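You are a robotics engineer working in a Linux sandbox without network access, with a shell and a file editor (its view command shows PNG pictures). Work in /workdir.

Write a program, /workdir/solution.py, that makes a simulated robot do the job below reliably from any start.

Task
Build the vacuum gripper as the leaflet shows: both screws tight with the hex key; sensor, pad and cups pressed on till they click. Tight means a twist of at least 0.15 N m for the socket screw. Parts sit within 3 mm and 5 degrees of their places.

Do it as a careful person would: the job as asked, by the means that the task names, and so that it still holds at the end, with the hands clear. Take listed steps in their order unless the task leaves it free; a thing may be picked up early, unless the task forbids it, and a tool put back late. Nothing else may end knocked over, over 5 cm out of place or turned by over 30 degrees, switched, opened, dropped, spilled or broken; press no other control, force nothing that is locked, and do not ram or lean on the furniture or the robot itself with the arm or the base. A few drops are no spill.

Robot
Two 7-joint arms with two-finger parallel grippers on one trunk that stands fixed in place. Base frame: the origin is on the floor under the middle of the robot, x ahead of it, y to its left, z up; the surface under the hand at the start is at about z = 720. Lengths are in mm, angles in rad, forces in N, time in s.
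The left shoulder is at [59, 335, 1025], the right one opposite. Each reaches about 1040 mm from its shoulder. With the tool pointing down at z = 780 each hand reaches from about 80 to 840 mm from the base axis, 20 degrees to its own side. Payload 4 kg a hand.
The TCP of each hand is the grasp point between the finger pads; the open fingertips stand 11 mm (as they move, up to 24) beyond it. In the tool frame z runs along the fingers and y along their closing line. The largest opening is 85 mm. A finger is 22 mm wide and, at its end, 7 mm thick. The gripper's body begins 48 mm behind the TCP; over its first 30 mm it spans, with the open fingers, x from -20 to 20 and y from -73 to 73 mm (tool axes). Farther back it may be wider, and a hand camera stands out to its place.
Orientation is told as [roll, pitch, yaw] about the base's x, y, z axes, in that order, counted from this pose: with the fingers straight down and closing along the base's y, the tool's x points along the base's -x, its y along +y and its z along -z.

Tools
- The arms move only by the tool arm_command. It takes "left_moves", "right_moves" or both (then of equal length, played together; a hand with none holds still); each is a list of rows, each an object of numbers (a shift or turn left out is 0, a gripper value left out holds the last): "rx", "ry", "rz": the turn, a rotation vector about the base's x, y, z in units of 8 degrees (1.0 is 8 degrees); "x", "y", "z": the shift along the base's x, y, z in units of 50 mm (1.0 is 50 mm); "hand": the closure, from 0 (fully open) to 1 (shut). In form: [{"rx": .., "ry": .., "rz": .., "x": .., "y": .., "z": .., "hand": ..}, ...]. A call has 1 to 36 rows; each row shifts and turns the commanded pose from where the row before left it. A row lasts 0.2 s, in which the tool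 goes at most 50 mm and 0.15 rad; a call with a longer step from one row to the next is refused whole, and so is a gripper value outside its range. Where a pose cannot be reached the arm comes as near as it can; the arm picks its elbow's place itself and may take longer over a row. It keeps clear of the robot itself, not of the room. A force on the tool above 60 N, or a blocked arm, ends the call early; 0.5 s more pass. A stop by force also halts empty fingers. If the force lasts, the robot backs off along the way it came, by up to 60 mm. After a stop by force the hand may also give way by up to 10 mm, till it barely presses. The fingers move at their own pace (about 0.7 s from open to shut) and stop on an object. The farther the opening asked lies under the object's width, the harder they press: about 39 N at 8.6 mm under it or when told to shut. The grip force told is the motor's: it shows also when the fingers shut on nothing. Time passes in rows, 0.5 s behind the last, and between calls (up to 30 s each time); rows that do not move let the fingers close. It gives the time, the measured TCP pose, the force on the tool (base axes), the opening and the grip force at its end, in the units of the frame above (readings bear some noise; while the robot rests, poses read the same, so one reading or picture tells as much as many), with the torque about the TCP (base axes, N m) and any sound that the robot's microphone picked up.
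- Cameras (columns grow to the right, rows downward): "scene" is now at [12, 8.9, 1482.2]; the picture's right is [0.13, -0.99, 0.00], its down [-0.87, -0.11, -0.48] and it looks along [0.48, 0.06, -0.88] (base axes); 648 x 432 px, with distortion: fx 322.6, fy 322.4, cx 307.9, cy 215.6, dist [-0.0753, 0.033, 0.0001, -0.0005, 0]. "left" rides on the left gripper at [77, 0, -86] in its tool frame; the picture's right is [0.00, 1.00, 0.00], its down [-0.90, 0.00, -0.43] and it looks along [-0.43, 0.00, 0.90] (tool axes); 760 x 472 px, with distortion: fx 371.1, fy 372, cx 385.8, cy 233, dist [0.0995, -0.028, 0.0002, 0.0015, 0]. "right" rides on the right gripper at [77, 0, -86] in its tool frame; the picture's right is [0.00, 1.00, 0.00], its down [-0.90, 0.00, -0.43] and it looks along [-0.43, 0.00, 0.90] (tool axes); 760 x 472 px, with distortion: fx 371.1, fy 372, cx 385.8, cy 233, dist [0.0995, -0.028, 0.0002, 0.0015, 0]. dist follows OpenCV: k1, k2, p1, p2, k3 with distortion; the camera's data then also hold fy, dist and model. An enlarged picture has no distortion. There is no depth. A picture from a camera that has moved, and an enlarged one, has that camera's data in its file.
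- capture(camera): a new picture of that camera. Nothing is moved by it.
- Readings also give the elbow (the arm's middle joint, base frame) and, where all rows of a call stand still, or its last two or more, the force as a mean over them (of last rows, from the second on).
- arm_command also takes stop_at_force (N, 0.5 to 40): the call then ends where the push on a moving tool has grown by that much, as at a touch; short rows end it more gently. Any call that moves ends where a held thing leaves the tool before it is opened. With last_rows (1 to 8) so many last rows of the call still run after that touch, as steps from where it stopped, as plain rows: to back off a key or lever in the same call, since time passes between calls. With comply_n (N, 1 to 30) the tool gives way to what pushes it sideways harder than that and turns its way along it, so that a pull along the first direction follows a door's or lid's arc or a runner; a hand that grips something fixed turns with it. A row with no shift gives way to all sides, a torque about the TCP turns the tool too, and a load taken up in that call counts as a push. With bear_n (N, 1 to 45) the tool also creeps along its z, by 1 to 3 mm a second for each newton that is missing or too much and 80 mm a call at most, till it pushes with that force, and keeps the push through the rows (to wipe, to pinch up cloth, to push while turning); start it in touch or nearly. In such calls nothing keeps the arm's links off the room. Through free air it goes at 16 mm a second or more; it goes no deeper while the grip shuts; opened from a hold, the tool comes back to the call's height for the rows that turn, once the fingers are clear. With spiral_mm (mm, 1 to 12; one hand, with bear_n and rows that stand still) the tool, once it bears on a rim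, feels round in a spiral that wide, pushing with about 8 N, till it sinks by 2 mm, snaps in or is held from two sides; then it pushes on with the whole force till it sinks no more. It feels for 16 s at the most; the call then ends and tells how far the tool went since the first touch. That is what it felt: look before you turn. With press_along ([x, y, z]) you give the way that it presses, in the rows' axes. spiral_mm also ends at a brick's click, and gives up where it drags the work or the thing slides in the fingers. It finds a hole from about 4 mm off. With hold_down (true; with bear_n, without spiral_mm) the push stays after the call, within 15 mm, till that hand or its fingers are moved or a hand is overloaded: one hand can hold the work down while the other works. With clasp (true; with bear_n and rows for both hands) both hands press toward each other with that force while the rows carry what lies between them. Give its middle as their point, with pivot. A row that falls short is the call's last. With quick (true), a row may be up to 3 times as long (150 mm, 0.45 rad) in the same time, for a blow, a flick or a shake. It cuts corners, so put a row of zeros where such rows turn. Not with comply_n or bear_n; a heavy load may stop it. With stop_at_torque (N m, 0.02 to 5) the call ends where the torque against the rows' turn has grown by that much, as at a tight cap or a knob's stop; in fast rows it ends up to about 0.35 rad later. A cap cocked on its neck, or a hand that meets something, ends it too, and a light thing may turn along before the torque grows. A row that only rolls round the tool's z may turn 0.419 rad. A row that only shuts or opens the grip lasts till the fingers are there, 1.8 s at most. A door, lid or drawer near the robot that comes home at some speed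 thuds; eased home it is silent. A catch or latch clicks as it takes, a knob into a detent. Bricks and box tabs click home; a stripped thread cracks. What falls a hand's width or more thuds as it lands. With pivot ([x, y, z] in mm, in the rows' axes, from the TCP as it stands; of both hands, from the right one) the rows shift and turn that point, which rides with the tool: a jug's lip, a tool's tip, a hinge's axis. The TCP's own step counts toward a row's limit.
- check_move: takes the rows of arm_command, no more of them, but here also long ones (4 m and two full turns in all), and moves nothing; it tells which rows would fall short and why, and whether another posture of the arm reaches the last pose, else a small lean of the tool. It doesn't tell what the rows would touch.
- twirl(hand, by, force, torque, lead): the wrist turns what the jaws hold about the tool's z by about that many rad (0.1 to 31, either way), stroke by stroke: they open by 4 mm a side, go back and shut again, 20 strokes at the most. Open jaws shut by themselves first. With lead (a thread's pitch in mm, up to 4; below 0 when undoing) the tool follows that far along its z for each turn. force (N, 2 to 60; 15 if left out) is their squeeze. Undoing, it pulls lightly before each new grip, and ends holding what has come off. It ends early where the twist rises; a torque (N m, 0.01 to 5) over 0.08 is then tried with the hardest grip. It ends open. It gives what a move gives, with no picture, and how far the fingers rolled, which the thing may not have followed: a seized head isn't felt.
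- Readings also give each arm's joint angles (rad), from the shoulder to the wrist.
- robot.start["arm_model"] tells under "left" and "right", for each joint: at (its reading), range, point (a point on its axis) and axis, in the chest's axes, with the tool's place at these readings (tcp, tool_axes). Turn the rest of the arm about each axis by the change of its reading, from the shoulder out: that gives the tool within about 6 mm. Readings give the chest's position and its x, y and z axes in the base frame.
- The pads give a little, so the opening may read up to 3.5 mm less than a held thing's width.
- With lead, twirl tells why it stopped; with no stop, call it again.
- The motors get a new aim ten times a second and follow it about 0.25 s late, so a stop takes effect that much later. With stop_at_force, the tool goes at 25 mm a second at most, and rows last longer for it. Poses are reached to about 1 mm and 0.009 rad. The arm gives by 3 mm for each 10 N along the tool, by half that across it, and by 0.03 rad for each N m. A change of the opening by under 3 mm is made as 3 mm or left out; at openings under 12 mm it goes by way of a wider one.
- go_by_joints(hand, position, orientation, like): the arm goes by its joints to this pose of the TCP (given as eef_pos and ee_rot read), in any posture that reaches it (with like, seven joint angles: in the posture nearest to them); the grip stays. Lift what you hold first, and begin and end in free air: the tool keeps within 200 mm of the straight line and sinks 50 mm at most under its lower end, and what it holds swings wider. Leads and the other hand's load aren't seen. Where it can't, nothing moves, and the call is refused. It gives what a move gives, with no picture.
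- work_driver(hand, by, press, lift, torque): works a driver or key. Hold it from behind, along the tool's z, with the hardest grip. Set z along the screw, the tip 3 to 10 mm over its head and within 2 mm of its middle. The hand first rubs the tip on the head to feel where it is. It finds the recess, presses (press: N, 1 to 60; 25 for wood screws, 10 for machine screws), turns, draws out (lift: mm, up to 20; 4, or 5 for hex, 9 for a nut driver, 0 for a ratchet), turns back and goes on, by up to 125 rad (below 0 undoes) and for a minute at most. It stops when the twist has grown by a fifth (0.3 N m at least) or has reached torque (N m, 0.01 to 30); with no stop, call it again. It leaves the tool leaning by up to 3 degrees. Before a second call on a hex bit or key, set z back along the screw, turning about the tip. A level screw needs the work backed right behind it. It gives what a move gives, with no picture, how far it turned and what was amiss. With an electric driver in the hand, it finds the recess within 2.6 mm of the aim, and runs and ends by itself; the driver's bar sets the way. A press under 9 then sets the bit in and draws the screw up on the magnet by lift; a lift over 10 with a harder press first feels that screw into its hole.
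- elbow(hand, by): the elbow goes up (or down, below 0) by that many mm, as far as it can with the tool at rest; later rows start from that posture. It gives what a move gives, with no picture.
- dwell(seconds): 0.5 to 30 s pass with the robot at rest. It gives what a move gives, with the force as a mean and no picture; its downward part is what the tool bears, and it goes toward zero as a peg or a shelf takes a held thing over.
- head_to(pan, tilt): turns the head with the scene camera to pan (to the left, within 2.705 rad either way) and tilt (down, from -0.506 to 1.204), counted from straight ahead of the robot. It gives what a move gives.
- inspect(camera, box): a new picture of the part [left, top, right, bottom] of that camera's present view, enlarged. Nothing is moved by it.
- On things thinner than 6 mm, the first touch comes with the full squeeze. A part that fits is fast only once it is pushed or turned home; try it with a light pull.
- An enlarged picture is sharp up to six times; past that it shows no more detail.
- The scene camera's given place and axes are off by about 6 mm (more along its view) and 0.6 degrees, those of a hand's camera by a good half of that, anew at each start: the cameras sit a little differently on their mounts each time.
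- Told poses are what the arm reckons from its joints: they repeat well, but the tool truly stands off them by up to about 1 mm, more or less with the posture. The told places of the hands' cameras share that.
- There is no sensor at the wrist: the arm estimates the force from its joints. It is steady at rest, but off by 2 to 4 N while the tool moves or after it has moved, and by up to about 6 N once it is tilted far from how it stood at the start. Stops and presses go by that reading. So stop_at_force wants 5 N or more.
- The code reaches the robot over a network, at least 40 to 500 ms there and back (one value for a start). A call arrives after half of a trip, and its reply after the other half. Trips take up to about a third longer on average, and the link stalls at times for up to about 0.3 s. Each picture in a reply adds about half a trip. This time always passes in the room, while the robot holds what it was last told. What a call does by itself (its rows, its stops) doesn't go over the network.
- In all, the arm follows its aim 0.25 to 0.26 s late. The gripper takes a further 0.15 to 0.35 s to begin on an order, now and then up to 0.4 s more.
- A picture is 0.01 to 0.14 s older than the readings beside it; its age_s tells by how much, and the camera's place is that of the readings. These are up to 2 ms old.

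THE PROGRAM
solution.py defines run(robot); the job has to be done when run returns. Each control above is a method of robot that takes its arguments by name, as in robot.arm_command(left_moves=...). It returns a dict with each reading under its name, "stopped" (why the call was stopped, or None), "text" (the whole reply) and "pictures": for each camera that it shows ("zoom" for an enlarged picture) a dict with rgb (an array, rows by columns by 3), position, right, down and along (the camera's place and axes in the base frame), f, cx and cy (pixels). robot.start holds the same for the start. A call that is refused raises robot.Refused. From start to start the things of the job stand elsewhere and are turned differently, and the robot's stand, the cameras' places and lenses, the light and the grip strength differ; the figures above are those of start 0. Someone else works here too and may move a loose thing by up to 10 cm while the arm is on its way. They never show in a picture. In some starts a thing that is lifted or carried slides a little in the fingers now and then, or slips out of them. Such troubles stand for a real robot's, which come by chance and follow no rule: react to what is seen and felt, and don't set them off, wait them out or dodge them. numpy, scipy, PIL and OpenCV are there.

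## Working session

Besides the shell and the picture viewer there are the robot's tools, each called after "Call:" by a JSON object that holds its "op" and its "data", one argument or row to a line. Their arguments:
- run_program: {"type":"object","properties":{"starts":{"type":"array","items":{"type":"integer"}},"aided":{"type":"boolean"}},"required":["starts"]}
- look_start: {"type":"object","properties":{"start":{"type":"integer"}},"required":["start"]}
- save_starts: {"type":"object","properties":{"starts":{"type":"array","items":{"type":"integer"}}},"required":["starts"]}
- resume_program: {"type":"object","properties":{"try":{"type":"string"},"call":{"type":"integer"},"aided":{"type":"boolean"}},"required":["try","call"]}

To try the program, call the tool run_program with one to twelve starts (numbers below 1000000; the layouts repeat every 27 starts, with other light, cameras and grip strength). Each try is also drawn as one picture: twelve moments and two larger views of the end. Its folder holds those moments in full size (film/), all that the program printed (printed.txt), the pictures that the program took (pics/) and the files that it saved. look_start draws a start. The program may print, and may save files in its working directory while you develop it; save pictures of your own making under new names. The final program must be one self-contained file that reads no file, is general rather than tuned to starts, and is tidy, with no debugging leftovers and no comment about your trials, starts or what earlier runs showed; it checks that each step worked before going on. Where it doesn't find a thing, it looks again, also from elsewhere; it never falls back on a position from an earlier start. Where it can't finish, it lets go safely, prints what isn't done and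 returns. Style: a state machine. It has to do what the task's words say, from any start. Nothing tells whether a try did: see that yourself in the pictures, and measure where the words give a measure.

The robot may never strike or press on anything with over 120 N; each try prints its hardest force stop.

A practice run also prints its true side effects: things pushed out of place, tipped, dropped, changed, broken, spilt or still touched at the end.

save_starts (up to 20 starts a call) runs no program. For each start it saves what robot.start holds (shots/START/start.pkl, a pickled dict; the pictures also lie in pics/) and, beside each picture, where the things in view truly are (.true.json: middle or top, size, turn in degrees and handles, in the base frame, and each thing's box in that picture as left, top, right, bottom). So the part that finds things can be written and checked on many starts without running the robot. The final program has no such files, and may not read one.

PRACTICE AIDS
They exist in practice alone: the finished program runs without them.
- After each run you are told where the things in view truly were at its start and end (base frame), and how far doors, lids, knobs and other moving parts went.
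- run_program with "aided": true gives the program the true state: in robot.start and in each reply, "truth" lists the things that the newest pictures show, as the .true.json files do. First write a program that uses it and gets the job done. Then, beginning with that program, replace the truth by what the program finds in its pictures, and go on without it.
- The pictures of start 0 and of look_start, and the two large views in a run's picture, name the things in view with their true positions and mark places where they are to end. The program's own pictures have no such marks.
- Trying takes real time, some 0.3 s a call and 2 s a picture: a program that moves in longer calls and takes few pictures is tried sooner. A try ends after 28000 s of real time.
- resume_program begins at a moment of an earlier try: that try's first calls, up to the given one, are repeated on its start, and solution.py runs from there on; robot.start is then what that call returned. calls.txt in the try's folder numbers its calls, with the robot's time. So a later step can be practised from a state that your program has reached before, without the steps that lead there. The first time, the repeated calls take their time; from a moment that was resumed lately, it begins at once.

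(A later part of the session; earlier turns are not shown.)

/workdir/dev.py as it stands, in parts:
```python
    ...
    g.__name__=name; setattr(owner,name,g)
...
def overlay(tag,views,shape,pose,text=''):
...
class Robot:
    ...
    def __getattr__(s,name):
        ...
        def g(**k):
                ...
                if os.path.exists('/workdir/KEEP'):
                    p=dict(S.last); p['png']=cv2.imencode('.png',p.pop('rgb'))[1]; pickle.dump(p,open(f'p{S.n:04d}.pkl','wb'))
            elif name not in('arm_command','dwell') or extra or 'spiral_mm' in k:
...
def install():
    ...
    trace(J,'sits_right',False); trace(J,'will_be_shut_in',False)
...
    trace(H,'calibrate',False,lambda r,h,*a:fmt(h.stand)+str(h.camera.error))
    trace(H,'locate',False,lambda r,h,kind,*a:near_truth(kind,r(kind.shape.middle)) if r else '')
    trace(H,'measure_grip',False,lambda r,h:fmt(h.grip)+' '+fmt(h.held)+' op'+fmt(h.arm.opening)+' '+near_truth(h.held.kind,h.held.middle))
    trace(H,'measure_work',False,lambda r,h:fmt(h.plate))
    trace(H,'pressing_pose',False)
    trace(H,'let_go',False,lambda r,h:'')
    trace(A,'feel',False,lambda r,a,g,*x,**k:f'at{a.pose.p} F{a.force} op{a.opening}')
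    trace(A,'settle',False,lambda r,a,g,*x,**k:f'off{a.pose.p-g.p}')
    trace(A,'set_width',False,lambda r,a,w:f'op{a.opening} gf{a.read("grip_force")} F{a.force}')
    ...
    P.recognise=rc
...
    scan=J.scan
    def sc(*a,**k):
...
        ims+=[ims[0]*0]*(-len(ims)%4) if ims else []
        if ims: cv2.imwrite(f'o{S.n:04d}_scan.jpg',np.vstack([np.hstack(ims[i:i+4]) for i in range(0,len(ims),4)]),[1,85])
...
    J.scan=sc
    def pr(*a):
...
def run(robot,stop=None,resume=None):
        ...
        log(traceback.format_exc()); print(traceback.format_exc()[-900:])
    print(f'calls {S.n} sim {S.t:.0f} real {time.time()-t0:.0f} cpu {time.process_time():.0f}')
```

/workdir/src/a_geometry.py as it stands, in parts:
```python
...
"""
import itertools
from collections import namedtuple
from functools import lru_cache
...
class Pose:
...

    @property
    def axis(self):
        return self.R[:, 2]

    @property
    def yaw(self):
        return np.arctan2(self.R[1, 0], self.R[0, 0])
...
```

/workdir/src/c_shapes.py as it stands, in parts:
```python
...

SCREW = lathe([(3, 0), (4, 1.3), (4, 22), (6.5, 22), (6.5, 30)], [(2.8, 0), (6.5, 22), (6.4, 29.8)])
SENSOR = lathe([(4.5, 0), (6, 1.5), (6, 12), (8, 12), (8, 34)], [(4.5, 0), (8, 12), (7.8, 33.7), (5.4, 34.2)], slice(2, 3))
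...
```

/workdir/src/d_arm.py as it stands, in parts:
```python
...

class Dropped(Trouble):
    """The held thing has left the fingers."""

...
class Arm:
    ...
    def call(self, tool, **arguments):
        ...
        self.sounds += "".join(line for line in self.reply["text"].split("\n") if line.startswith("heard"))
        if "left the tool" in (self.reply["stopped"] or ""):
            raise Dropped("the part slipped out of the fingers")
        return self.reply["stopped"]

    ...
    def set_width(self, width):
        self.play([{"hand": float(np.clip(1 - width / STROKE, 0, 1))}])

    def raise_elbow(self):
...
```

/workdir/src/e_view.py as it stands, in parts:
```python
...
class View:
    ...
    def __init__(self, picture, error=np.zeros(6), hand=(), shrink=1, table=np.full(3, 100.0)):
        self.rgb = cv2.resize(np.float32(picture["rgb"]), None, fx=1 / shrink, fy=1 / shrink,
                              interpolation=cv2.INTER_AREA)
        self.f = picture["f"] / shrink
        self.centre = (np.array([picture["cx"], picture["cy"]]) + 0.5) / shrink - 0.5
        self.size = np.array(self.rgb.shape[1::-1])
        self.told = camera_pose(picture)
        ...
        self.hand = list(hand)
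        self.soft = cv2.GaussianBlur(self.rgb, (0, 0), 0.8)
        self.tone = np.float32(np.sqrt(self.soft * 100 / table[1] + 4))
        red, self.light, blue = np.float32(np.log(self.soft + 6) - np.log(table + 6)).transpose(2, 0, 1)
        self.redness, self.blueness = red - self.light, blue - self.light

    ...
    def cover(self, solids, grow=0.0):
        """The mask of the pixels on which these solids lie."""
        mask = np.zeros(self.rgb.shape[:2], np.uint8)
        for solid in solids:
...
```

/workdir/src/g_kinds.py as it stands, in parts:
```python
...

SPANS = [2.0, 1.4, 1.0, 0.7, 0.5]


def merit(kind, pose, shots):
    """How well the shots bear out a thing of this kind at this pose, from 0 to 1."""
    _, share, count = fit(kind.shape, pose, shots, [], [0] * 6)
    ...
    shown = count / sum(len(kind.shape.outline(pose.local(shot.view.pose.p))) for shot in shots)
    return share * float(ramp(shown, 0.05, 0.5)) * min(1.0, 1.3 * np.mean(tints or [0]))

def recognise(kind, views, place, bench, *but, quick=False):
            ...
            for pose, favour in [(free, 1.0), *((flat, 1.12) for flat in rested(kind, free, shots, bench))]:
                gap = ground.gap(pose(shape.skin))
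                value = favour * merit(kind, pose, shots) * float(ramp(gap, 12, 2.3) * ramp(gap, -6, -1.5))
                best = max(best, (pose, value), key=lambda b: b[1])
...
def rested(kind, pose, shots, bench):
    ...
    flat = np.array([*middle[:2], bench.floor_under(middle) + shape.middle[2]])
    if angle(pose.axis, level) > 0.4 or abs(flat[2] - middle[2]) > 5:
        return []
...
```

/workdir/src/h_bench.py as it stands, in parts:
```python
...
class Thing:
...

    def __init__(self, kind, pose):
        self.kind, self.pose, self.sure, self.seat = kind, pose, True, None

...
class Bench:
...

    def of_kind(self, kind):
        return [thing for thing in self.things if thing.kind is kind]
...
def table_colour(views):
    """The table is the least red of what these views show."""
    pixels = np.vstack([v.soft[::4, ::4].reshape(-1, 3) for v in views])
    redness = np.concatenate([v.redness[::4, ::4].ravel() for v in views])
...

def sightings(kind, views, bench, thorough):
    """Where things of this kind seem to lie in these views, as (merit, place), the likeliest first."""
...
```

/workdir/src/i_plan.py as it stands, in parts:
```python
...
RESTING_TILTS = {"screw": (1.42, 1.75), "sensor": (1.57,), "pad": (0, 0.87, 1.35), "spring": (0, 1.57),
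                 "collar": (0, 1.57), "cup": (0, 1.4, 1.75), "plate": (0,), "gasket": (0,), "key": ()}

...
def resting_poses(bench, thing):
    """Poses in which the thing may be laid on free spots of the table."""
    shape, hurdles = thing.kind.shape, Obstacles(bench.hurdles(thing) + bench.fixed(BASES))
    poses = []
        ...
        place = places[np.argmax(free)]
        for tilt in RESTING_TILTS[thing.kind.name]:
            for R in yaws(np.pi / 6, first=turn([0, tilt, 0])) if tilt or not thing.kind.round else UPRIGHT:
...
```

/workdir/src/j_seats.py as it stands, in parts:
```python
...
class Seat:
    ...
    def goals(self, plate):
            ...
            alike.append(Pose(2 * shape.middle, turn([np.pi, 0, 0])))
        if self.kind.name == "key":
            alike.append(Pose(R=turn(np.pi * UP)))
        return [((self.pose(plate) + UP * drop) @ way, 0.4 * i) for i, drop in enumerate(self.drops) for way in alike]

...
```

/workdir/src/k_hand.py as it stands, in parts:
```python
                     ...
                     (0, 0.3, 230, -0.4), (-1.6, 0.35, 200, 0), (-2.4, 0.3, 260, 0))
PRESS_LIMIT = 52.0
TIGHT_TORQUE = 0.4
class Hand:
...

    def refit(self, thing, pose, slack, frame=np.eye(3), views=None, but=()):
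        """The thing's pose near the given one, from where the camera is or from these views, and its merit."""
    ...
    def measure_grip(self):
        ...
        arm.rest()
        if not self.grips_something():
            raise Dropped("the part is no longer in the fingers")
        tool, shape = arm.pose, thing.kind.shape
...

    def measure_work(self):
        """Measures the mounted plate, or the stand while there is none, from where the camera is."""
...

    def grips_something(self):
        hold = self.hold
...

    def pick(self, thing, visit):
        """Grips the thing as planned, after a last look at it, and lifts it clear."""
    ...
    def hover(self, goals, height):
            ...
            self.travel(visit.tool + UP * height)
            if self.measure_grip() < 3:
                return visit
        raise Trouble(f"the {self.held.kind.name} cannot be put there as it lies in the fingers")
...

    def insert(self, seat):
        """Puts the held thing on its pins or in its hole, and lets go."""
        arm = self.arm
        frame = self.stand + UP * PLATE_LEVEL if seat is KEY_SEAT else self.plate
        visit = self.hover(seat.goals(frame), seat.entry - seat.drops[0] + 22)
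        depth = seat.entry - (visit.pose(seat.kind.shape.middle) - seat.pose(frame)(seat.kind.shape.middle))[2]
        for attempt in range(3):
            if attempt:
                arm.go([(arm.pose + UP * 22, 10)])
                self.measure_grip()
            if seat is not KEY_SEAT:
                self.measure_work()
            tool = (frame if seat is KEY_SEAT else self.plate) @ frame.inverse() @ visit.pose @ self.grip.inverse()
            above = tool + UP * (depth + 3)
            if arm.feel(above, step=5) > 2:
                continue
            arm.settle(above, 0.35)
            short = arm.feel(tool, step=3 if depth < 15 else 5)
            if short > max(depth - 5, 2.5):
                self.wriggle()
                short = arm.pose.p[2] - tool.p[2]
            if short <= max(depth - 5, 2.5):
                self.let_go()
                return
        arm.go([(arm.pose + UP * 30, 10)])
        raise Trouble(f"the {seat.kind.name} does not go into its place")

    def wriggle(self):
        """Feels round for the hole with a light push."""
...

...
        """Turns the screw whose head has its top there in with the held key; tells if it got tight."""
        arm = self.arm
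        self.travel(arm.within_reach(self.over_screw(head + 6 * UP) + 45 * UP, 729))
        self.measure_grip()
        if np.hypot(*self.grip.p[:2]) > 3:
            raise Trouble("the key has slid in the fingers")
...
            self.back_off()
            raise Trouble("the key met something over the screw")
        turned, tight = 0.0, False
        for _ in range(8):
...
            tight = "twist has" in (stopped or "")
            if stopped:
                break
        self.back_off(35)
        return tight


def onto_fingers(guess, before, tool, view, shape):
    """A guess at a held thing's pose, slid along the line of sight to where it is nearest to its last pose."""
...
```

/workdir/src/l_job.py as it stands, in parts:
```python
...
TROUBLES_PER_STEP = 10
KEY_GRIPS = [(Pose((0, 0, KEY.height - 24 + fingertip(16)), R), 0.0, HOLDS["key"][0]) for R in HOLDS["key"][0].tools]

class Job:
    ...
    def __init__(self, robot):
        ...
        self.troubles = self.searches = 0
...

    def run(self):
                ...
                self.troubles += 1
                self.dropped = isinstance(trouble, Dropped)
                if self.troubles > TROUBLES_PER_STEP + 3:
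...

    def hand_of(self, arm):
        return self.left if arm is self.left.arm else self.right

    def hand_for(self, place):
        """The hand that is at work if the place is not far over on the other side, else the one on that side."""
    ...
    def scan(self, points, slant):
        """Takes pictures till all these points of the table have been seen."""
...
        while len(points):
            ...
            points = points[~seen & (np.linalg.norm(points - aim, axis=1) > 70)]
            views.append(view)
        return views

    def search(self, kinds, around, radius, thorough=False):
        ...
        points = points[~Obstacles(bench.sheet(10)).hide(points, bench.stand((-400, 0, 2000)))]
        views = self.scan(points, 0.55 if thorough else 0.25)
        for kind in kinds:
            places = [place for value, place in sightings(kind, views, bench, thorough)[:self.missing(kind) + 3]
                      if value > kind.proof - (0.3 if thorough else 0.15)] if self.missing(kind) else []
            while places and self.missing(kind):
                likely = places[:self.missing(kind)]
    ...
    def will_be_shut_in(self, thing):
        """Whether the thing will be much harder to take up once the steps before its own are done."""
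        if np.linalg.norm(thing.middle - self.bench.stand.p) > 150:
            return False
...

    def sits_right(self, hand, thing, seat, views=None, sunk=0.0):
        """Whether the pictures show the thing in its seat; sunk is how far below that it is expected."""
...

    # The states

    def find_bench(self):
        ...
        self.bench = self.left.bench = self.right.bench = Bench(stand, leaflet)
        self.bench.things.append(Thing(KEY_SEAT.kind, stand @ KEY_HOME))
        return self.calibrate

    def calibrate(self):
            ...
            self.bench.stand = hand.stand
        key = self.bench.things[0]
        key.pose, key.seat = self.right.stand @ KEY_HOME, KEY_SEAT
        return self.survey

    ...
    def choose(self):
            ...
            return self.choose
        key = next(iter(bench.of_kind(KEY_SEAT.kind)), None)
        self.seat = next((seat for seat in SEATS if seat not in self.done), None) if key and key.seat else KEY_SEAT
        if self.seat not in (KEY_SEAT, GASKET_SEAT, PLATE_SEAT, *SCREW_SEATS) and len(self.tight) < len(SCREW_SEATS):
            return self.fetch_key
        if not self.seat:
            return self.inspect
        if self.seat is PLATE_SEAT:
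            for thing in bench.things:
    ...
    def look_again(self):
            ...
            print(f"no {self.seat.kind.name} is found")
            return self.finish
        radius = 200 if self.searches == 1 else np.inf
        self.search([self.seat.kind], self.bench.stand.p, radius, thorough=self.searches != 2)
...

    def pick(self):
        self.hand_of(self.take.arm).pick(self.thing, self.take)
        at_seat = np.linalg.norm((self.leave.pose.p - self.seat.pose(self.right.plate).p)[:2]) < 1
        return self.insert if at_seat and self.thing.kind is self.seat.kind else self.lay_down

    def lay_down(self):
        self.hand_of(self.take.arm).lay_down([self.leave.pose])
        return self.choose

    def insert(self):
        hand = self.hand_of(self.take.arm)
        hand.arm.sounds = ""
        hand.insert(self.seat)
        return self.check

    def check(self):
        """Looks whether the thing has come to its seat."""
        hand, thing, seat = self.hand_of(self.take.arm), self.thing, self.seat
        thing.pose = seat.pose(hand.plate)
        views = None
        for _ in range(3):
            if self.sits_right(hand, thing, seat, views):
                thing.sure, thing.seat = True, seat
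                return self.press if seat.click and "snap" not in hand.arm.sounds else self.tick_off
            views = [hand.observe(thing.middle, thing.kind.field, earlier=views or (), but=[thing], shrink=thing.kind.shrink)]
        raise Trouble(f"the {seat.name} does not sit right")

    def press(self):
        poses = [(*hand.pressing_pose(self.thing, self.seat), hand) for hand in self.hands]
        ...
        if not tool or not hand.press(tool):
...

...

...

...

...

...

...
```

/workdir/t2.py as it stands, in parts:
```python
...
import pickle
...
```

View /workdir/v/a.png

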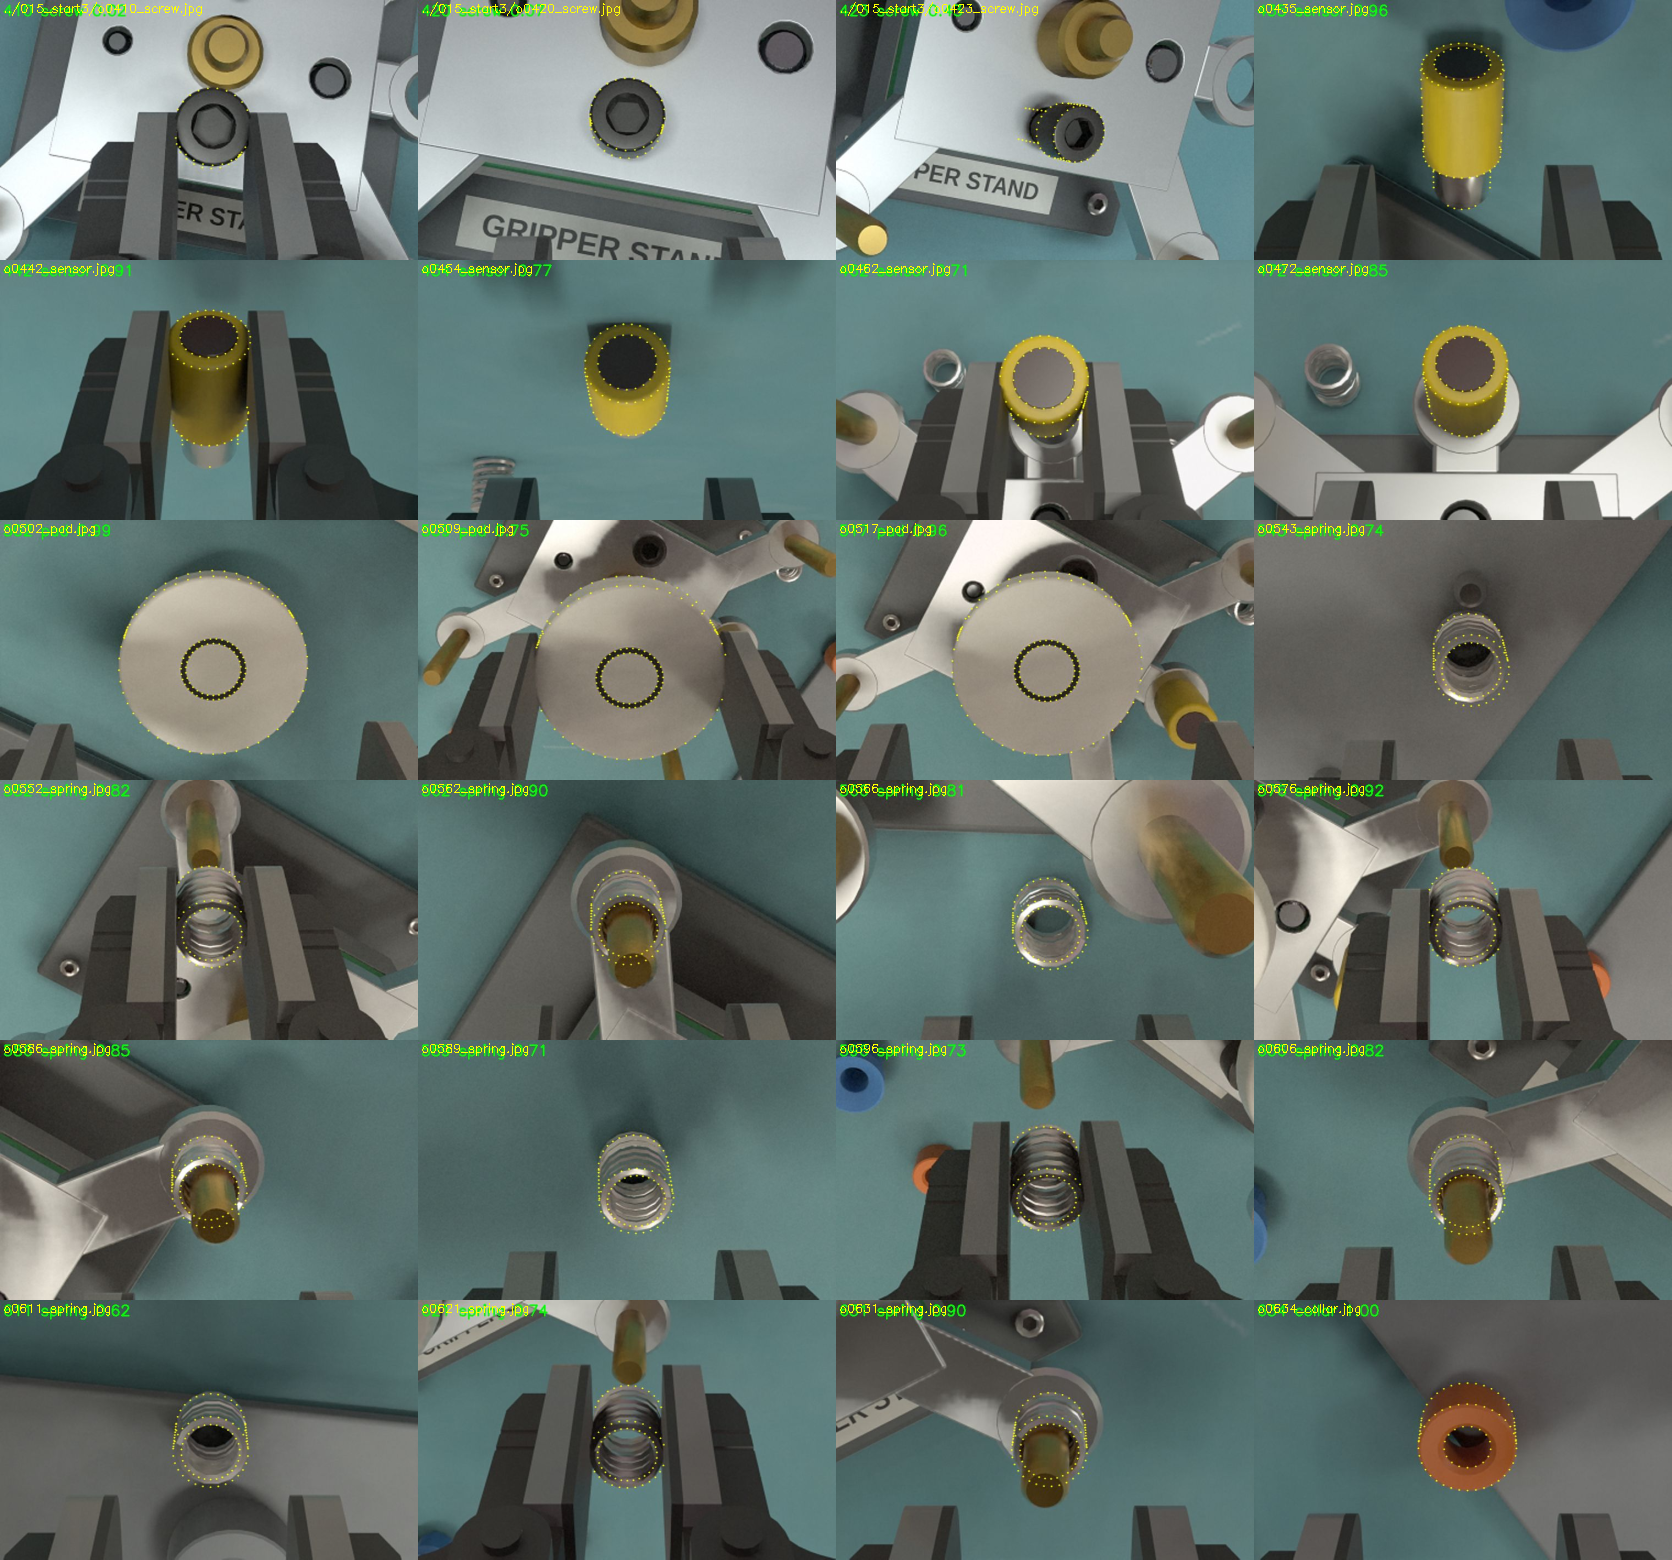

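```bash
cd /workdir; cat > sub.py <<'E'
def sub(f,a,b):
    f='/workdir/src/'+f if '/' not in f else f
    s=open(f).read(); assert s.count(a)==1,(f,a,s.count(a)); open(f,'w').write(s.replace(a,b))
def cut(f,a,b,new):
    """replace from marker a up to (not including) marker b"""
    f='/workdir/src/'+f if '/' not in f else f
    s=open(f).read(); assert s.count(a)==1,(f,a,s.count(a)); i=s.index(a); j=s.index(b,i+1) if b else len(s)
    open(f,'w').write(s[:i]+new+s[j:])
E
python3 - <<'E'
from sub import *
sub('c_shapes.py','''SCREW = lathe(''','''KEY_TIP = lathe([(3.2, 0), (3.2, 10)], [(3.2, 0)])
SCREW = lathe(''')
sub('d_arm.py','''class Dropped(Trouble):
    """The held thing has left the fingers."""''','''class Slipped(Trouble):
    """The held thing seems to have left the fingers."""''')
sub('d_arm.py','''        if "left the tool" in (self.reply["stopped"] or ""):
            raise Dropped("the part slipped out of the fingers")
''','''        if "left the tool" in (self.reply["stopped"] or ""):
            raise Slipped("the fingers have closed further on the part")
''')
sub('d_arm.py','''        self.play([{"hand": float(np.clip(1 - width / STROKE, 0, 1))}])
''','''        """Opens or shuts the fingers. A soft part that gives way in them is taken for one that has left."""
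        with contextlib.suppress(Slipped):
            self.play([{"hand": float(np.clip(1 - width / STROKE, 0, 1))}])
''')
sub('a_geometry.py','import itertools\n','import contextlib\nimport itertools\n')
# merit: glare
sub('g_kinds.py','''def merit(kind, pose, shots):
    """How well the shots bear out a thing of this kind at this pose, from 0 to 1."""''','''def merit(kind, pose, shots, least_tint=0.0):
    """How well the shots bear out a thing of this kind at this pose, from 0 to 1."""''')
sub('g_kinds.py','min(1.0, 1.3 * np.mean(tints or [0]))','float(np.clip(1.3 * np.mean(tints or [0]), least_tint, 1))')
sub('g_kinds.py','''                gap = ground.gap(pose(shape.skin))
''','''                gap = 0.0 if shape is KEY and bench.in_rack(pose) else ground.gap(pose(shape.skin))
''')
sub('g_kinds.py','''    if angle(pose.axis, level) > 0.4 or''','''    if shape is KEY or angle(pose.axis, level) > 0.4 or''')
sub('g_kinds.py','''SPANS = [''','''TIP = Kind("tip of the key", KEY_TIP, black, [], None, None, 0.4, 0.0)
SPANS = [''')
sub('h_bench.py','''    def of_kind(self, kind):''','''    def in_rack(self, key):
        """Whether the key at this pose stands in its hole, where it may lean a little."""
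        return key.tilt < 0.15 and np.linalg.norm(key(17 * UP) - (self.stand @ KEY_HOME)(17 * UP)) < 4.5

    def bare_spot(self, thing, side):
        """The place on this side of the table that has the most room for the thing."""
        hurdles = Obstacles(self.hurdles(thing) + self.fixed(BASES))
        places = self.stand([(x, side * y, 6) for x in range(-290, -150, 20) for y in range(20, 330, 20)])
        return max(places, key=lambda place: hurdles.gap(place[None], thing.kind.shape.radius + 85)
                   - 0.1 * np.linalg.norm(place[:2] - (410, 90 * side)))

    def of_kind(self, kind):''')
cut('i_plan.py','''    shape, hurdles = thing.kind.shape, Obstacles(bench.hurdles(thing)''','''        for tilt in RESTING_TILTS''','''    shape, poses = thing.kind.shape, []
    for place in (bench.bare_spot(thing, side) for side in (-1, 1)):
''')
sub('i_plan.py','"gasket": (0,), "key": ()}','"gasket": (0,), "key": (1.62,)}')
sub('j_seats.py','''        if self.kind.name == "key":
            alike.append(Pose(R=turn(np.pi * UP)))
''','')
cut('k_hand.py','    def refit(self','    def measure_work','''    def refit(self, thing, pose, slack, frame=np.eye(3), views=None):
        """The thing's pose near the given one, from where the camera is or from these views, and its merit."""
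        kind, place = thing.kind, pose(thing.kind.shape.middle)
        views = views or [self.camera.shoot(place, kind.field - 15, kind.shrink)]
        shots = kind.shots(views, place, self.bench.screens(thing))
        pose = fit(kind.shape, pose, shots, [3.0] + SPANS, slack, frame)[0]
        return pose, merit(kind, pose, shots, GLARE if kind.colour is black else 0.0)

    def measure_grip(self):
        """Looks how the held thing lies in the fingers; tells how far it has slid."""
        arm, thing, kind, shape = self.arm, self.held, self.held.kind, self.held.kind.shape
        if not self.still_holds():
            raise Slipped(f"the {kind.name} is no longer in the fingers")
        tool = arm.pose
        before = tool @ self.grip
        middle = before(shape.middle)
        view = self.camera.shoot(middle, kind.field - 15, kind.shrink)
        sight = unit(middle - view.pose.p)
        frame = np.array([np.cross(tool.R[:, 1], sight), tool.R[:, 1], sight]).T
        spin = 0.03 if shape is PLATE else 0.005
        pose, value = self.refit(thing, before, [1.5, 0.3, 0.2, 0.01, 0.03, spin], frame, [view])
        if value < kind.proof + 0.1 or np.linalg.norm(pose(shape.middle) - middle) > 1.5:
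            lies = [turn(a * tool.R[:, 1]) @ before.R for a in np.arange(-0.8, 0.81, 0.1)]
            found = guesses(shape, kind.shots([view], middle, []), middle, lies, 8, 8)[:4]
            for guess in [pose] + [onto_fingers(guess, before, tool, view, shape) for _, guess in found]:
                other, better = self.refit(thing, guess, [1.5, 0.3, 1.5, 0.01, 0.06, spin], frame, [view])
                pose, value = max((pose, value), (other, better - 0.06), key=lambda f: f[1])
        thing.pose = pose if value > kind.proof - 0.15 else before
        self.grip = tool.inverse() @ thing.pose
        return np.linalg.norm(thing.pose(shape.skin) - before(shape.skin), axis=1).max()

    def measure_key(self):
        """Holds the key over the bare table, where its dark tip stands out, and looks how it leans in the fingers."""
        arm, key = self.arm, self.held
        tip = self.bench.bare_spot(key, arm.side) + 45 * UP
        R = arm.leaning(tip)
        self.travel(Pose(tip - R @ self.grip.p, R))
        if not self.still_holds():
            raise Slipped("the key is no longer in the fingers")
        before = arm.pose @ self.grip
        shots = TIP.shots([self.camera.shoot(before.p, 50, TIP.shrink)], before.p, [])
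        guess = guesses(KEY_TIP, shots, before(KEY_TIP.middle), [before.R], 10, 0)[0][1]
        found = fit(KEY_TIP, guess, shots, SPANS, [3, 3, 0, 0, 0, 0])[0]
        if merit(TIP, found, shots) < TIP.proof:
            self.measure_grip()
            return
        lean = turn(swing(before.axis, before(HANDLE.pose.p) - found.p))
        self.grip = arm.pose.inverse() @ Pose(found.p, lean @ before.R)

''')
sub('k_hand.py','PRESS_LIMIT = 52.0','GLARE = 0.75\nPRESS_LIMIT = 52.0')
cut('k_hand.py','    def grips_something(self):','    def pick(self','''    def still_holds(self):
        """Whether the held thing is between the fingers. A rigid one keeps them apart; a soft one has to be seen."""
        arm, kind = self.arm, self.held.kind
        arm.rest()
        if arm.opening > self.hold.width - self.hold.squeeze + 1.5:
            return True
        if kind.shape is not CUP:
            return False
        pose = arm.pose @ self.grip
        view = self.camera.shoot(pose(CUP.middle), kind.field, kind.shrink)
        return (kind.shots([view], pose.p, [])[0].tinted(CUP, pose) or 0) > 0.4

''')
sub('k_hand.py','''        if not self.grips_something():
            arm.set_width(hold.width + PLAY)''','''        if not -4.6 < arm.opening - hold.width < 3 or (arm.read("grip_force") < 2 and thing.kind.shape is not CUP):
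            arm.set_width(hold.width + PLAY)''')
sub('k_hand.py','''            if self.measure_grip() < 3:
                return visit''','''            if self.held.kind.shape is KEY or self.measure_grip() < 3:
                return visit''')
cut('k_hand.py','    def insert(self, seat):','    def wriggle','''    def insert(self, seat):
        """Puts the held thing on its pins or in its hole, and lets go."""
        arm, middle, on_work = self.arm, seat.kind.shape.middle, seat is not KEY_SEAT
        frame = self.plate if on_work else self.stand + UP * PLATE_LEVEL
        visit = self.hover(seat.goals(frame), seat.entry - seat.drops[0] + 22)
        depth = seat.entry - (visit.pose(middle) - seat.pose(frame)(middle))[2]
        goal, enough = visit.pose, max(depth - 5, 2.5)
        for attempt in range(3):
            if attempt and on_work:
                self.measure_grip()
            if on_work:
                self.measure_work()
                goal = self.plate @ frame.inverse() @ visit.pose
            tool = goal @ self.grip.inverse()
            above = tool + UP * (depth + 3)
            if arm.feel(above, step=5) < 2:
                arm.settle(above, 0.35)
                if arm.feel(tool, step=3 if depth < 15 else 5) > enough:
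                    self.wriggle()
                if arm.pose.p[2] - tool.p[2] <= enough:
                    self.let_go()
                    return
            arm.go([(Pose((*arm.pose.p[:2], above.p[2] + 19), arm.pose.R), 10)])
        raise Trouble(f"the {seat.kind.name} does not go into its place")

''')
cut('k_hand.py','    def drive(self, head):','def onto_fingers','''    def drive(self, head):
        """Turns the screw in with the held key; head is the top of the loose screw. Tells if it got tight."""
        arm = self.arm
        self.travel(arm.within_reach(self.over_screw(head + 6 * UP) + 35 * UP, 729))
        if arm.feel(self.over_screw(head + 6 * UP), step=5) > 3:
            self.back_off()
            raise Trouble("the key met something over the screw")
        turned, stopped = 0.0, None
        for _ in range(10):
            sunk = min(turned * SCREW_PITCH / (2 * np.pi), SCREW_TRAVEL - 2)
            twist = wrap(lean_and_yaw(arm.pose.R)[1] - arm.azimuth(head) - np.pi)
            arm.settle(self.over_screw(head + (6 - sunk) * UP, twist))
            stopped = arm.call("work_driver", hand=arm.name, by=90, press=10, lift=5, torque=TIGHT_TORQUE)
            turned += arm.reply["turned"]
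            if stopped:
                break
        down = arm.pose(self.grip.p)[2] < head[2] - SCREW_TRAVEL - 2
        self.back_off(35)
        return "twist has" in (stopped or "") and down


''')
# job
sub('l_job.py','KEY.height - 24 + fingertip(16)','KEY.height - 36 + fingertip(16)')
sub('l_job.py','self.dropped = False','self.slipped = False')
sub('l_job.py','self.dropped = isinstance(trouble, Dropped)','self.slipped = isinstance(trouble, Slipped)')
cut('l_job.py','    def sits_right(self','    # The states','''    def sits_right(self, hand, views):
        """Whether the pictures show the thing in its seat."""
        kind, wanted = self.thing.kind, self.seat.pose(hand.plate)
        pose, value = hand.refit(self.thing, wanted, [0.8, 0.8, 2, 0.02, 0.02, 0.02], views=views)
        return value > kind.proof - 0.1 and np.linalg.norm(pose(kind.shape.middle) - wanted(kind.shape.middle)) < 2.8

''')
sub('l_job.py','''        self.bench.things.append(Thing(KEY_SEAT.kind, stand @ KEY_HOME))
''','''        self.bench.things.append(Thing(KEY_SEAT.kind, stand @ KEY_HOME, sure=False))
''')
sub('l_job.py','''        key = self.bench.things[0]
        key.pose, key.seat = self.right.stand @ KEY_HOME, KEY_SEAT
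''','')
sub('h_bench.py','''    def __init__(self, kind, pose):
        self.kind, self.pose, self.sure, self.seat = kind, pose, True, None''','''    def __init__(self, kind, pose, sure=True):
        self.kind, self.pose, self.sure, self.seat = kind, pose, sure, None''')
sub('l_job.py','''        key = next(iter(bench.of_kind(KEY_SEAT.kind)), None)
        self.seat = next((seat for seat in SEATS if seat not in self.done), None) if key and key.seat else KEY_SEAT
''','''        key_is_home = any(bench.in_rack(key.pose) for key in bench.of_kind(KEY_SEAT.kind))
        self.seat = next((seat for seat in SEATS if seat not in self.done), None) if key_is_home else KEY_SEAT
''')
sub('l_job.py','''            return self.inspect
''','''            return self.finish
''')
sub('l_job.py','''        if np.linalg.norm(thing.middle - self.bench.stand.p) > 150:''','''        if np.linalg.norm(thing.middle - self.bench.stand.p) > 150 or thing.kind is KEY_SEAT.kind:''')
cut('l_job.py','    def pick(self):','    def press(self):','''    def pick(self):
        self.hand.pick(self.thing, self.take)
        return self.carry

    def carry(self):
        at_seat = np.linalg.norm((self.leave.pose.p - self.seat.pose(self.right.plate).p)[:2]) < 1
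        if not at_seat or self.thing.kind is not self.seat.kind:
            return self.lay_down
        return self.return_key if self.seat is KEY_SEAT else self.insert

    def lay_down(self):
        self.hand.lay_down([self.leave.pose])
        return self.choose

    def insert(self):
        self.hand.arm.sounds = ""
        self.hand.insert(self.seat)
        return self.check

    def check(self):
        """Looks whether the thing has come to its seat."""
        hand, thing, seat = self.hand, self.thing, self.seat
        thing.pose = seat.pose(hand.plate)
        views = None
        for look in range(3):
            if look:
                views = [hand.observe(thing.middle, thing.kind.field, earlier=views or (), but=[thing], shrink=thing.kind.shrink)]
            if self.sits_right(hand, views):
                thing.sure, thing.seat = True, seat
                return self.press if seat.click and "snap" not in hand.arm.sounds else self.tick_off
        raise Trouble(f"the {seat.name} does not sit right")

''')
cut('l_job.py','    def tick_off(self):','    def finish(self):','''    def tick_off(self):
        self.done[self.seat] = self.thing
        self.troubles = self.searches = 0
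        return self.choose

    def fetch_key(self):
        hand, self.thing = self.right, self.bench.of_kind(KEY_SEAT.kind)[0]
        hand.observe(hand.plate(UP * 15), 170)
        hand.measure_work()
        self.take = best_visit(self.bench, hand.arm, self.thing, KEY_GRIPS, [(self.thing.pose, 0.0)])
        if not self.take:
            self.thing.sure = False
            raise Trouble("the key cannot be reached")
        hand.pick(self.thing, self.take)
        return self.tighten

    def tighten(self):
        hand, seat = self.right, next(seat for seat in SCREW_SEATS if seat not in self.tight)
        for _ in range(2):
            hand.measure_key()
            if np.hypot(*hand.grip.p[:2]) > 3:
                raise Trouble("the key leans in the fingers")
            if hand.drive(seat.pose(hand.plate)(UP * SCREW.height)):
                self.tight.add(seat)
                self.done[seat].pose += -SCREW_TRAVEL * UP
                self.troubles = 0
                return self.tighten if len(self.tight) < len(SCREW_SEATS) else self.return_key
        raise Trouble(f"the {seat.name} does not get tight")

    def return_key(self):
        self.hand.measure_key()
        self.hand.insert(KEY_SEAT)
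        return self.choose

    def recover(self):
        """Frees the hands after a trouble."""
        if not self.bench:
            return self.find_bench
        if not (self.left.stand and self.right.stand):
            return self.calibrate
        hand = self.hand
        if hand and hand.held:
            thing = hand.held
            if not hand.still_holds():
                thing.pose, hand.held = hand.arm.pose @ hand.grip, None
                self.bench.things.remove(thing)
                hand.back_off()
                self.search([thing.kind], thing.middle, 140)
            elif thing.kind is KEY_SEAT.kind and self.troubles % 4:
                return self.return_key
            elif self.slipped and self.troubles % 4:
                return self.carry
            else:
                hand.lay_down(resting_poses(self.bench, thing))
        if self.thing and self.thing.seat and self.thing.seat not in self.done:
            return self.press
        return self.choose

''')
cut('l_job.py','    def hand_of(self, arm):','    def hand_for','''    @property
    def hand(self):
        """The hand that does the present carry."""
        return next((hand for hand in self.hands if self.take and hand.arm is self.take.arm), None)

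''')
sub('/workdir/dev.py',"for n in 'pick hover lay_down insert wriggle press drive'.split(): trace(H,n)","""for n in 'pick hover lay_down insert wriggle press drive'.split(): trace(H,n)
    trace(J,'return_key'); trace(H,'still_holds',False,lambda r,h:f'op{h.arm.opening} gf{h.arm.read("grip_force")}')
    trace(H,'measure_key',False,lambda r,h:fmt(h.grip))
    mer=P.merit
    def me(kind,pose,shots,*a):
        r=mer(kind,pose,shots,*a)
        if kind is P.TIP: log('tip',r); overlay('tip',[shots[0].view],kind.shape,pose,f'{r:.2f}')
        return r
    P.merit=me""")
E
python3 -c "import dev"; grep -n "Dropped\|grips_something\|hand_of" src/*.py; touch KEEP
```

```text
(no output)
```

```bash
cd /workdir; grep -n "\.rgb\|\.soft" src/*.py dev.py dat.py | cut -c1-150; python3 - <<'E'
from sub import *
sub('e_view.py','''        self.rgb = cv2.resize(np.float32(picture["rgb"]), None, fx=1 / shrink, fy=1 / shrink,
                              interpolation=cv2.INTER_AREA)
''','''        rgb = cv2.resize(np.float32(picture["rgb"]), None, fx=1 / shrink, fy=1 / shrink, interpolation=cv2.INTER_AREA)
''')
sub('e_view.py','self.size = np.array(self.rgb.shape[1::-1])','self.size = np.array(rgb.shape[1::-1])')
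sub('e_view.py','''        self.soft = cv2.GaussianBlur(self.rgb, (0, 0), 0.8)
        self.tone = np.float32(np.sqrt(self.soft * 100 / table[1] + 4))
        red, self.light, blue = np.float32(np.log(self.soft + 6) - np.log(table + 6)).transpose(2, 0, 1)
''','''        soft, table = cv2.GaussianBlur(rgb, (0, 0), 0.8), np.float32(table)
        self.colours = soft[::4, ::4].copy()
        self.tone = np.sqrt(soft * 100 / table[1] + 4)
        red, self.light, blue = cv2.split(np.log(soft + 6) - np.log(table + 6))
''')
sub('e_view.py','np.zeros(self.rgb.shape[:2], np.uint8)','np.zeros(self.light.shape, np.uint8)')
sub('h_bench.py','v.soft[::4, ::4].reshape','v.colours.reshape')
cut('h_bench.py','def sightings(',None,'''def sightings(kinds, views, bench, thorough):
    """For each kind: where things of it seem to lie in these views, as (merit, place), the likeliest first."""
    found = {kind: [] for kind in kinds}
    for view in views:
        for kind in kinds:
            for place in spots(kind, view, bench, thorough):
                pose, value = recognise(kind, [view], place, bench, quick=True)
                found[kind].append((value, pose(kind.shape.middle) if value > kind.proof else place))
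    for seen in found.values():
        seen.sort(key=lambda s: -s[0])
        seen[:] = [s for i, s in enumerate(seen) if all(np.linalg.norm((s[1] - t[1])[:2]) > 11 for t in seen[:i])]
    return found


''')
sub('l_job.py','''        """Takes pictures till all these points of the table have been seen."""
        views, screens = [], Obstacles(self.bench.screens())''','''        """Yields pictures till all these points of the table have been seen."""
        screens = Obstacles(self.bench.screens())''')
sub('l_job.py','''            views.append(view)
        return views
''','''            yield view
''')
sub('l_job.py','''        views = self.scan(points, 0.55 if thorough else 0.25)
        for kind in kinds:
            places = [place for value, place in sightings(kind, views, bench, thorough)[:self.missing(kind) + 3]
                      if value > kind.proof - (0.3 if thorough else 0.15)] if self.missing(kind) else []
''','''        kinds = [kind for kind in kinds if self.missing(kind)]
        for kind, seen in sightings(kinds, self.scan(points, 0.55 if thorough else 0.25), bench, thorough).items():
            places = [place for value, place in seen[:self.missing(kind) + 3] if value > kind.proof - (0.3 if thorough else 0.15)]
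''')
sub('/workdir/dev.py','''def image(view,up=1): return cv2.resize((255*(view.rgb[...,::-1]/255)**0.7).astype(np.uint8),None,fx=up,fy=up,interpolation=cv2.INTER_CUBIC)''','''def image(view,up=1): return cv2.resize(np.clip(255*(np.maximum(view.tone[...,::-1]**2-4,0)/330)**0.7,0,255).astype(np.uint8),None,fx=up,fy=up,interpolation=cv2.INTER_CUBIC)''')
sub('/workdir/dev.py','''    trace(P,'sightings',False,lambda r,*a:' '.join(f'{v:.2f}{p}' for v,p in r))''','''    trace(P,'sightings',False,lambda r,*a:''.join(f'\\n{S.n} {S.t:.0f} seen {k.name}: '+' '.join(f'{v:.2f}{p[:2].round()}' for v,p in s) for k,s in r.items()))''')
sub('/workdir/dev.py','''        V=scan(*a,**k); ims=[cv2.resize(image(v),(380,236),interpolation=cv2.INTER_AREA) for v in V]
''','''        ims=[]
        for v in scan(*a,**k):
            ims.append(cv2.resize(image(v),(380,236),interpolation=cv2.INTER_AREA)); yield v
        log('scan',len(ims),'views')
''')
sub('/workdir/dev.py','''        log('scan',len(V),'views'); return V
''','')
sub('/workdir/dev.py','''p=dict(S.last); p['png']=cv2.imencode('.png',p.pop('rgb'))[1];''','''p=dict(S.last); p.pop('rgb'); a=[h.arm for h in S.job.hands if h.arm.name==k['camera']]; p['tool']=[(x.pose.p,x.pose.R,x.opening) for x in a]; p['camera']=k['camera'];''')
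sub('/workdir/dev.py','''cpu {time.process_time():.0f}')''','''cpu {time.process_time():.0f} MB {__import__("resource").getrusage(0).ru_maxrss//1024}')''')
E
ls runs/015_start1/pics | head -5;  ls runs/015_start1/pics | wc -l; cat runs/015_start1/pics/$(ls runs/015_start1/pics | grep json | tail -1); free -m; python3 -c "
import dev,resource;print(resource.getrusage(0).ru_maxrss//1024)"
```

```text
src/e_view.py:21:        self.rgb = cv2.resize(np.float32(picture["rgb"]), None, fx=1 / shrink, fy=1 / shrink,
src/e_view.py:25:        self.size = np.array(self.rgb.shape[1::-1])
src/e_view.py:29:        self.soft = cv2.GaussianBlur(self.rgb, (0, 0), 0.8)
src/e_view.py:30:        self.tone = np.float32(np.sqrt(self.soft * 100 / table[1] + 4))
src/e_view.py:31:        red, self.light, blue = np.float32(np.log(self.soft + 6) - np.log(table + 6)).transpose(2, 0, 1)
src/e_view.py:55:        mask = np.zeros(self.rgb.shape[:2], np.uint8)
src/h_bench.py:98:    pixels = np.vstack([v.soft[::4, ::4].reshape(-1, 3) for v in views])
dev.py:41:def image(view,up=1): return cv2.resize((255*(view.rgb[...,::-1]/255)**0.7).astype(np.uint8),None,fx=up,fy=up,interpolation=cv2.INTER_CUBIC)
dat.py:17:    if im is None: im=cv2.resize((255*(view.rgb[...,::-1]/255)**gam).astype(np.uint8),None,fx=up,fy=up,interpolation=cv2.INTER_CUBIC)
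dat.py:28:    V=views(D,k,lambda p:p['hand']==h and p['tag'][0]=='cal',4); px=np.vstack([v.soft.reshape(-1,3) for v in V])
000_left.json
000_left.png
000_right.json
000_right.png
000_scene.json
342
{"position": [528.8, 133.7, 982.9], "right": [0.7832, -0.5446, 0.3001], "down": [-0.6218, -0.6792, 0.39], "along": [-0.0087, -0.4921, -0.8705], "f": 620.5, "cx": 235.1, "cy": 340.5, "age_s": 0.042}               total        used        free      shared  buff/cache   available
Mem:            3984         325        3587          13         296        3658
Swap:              0           0           0
81
```

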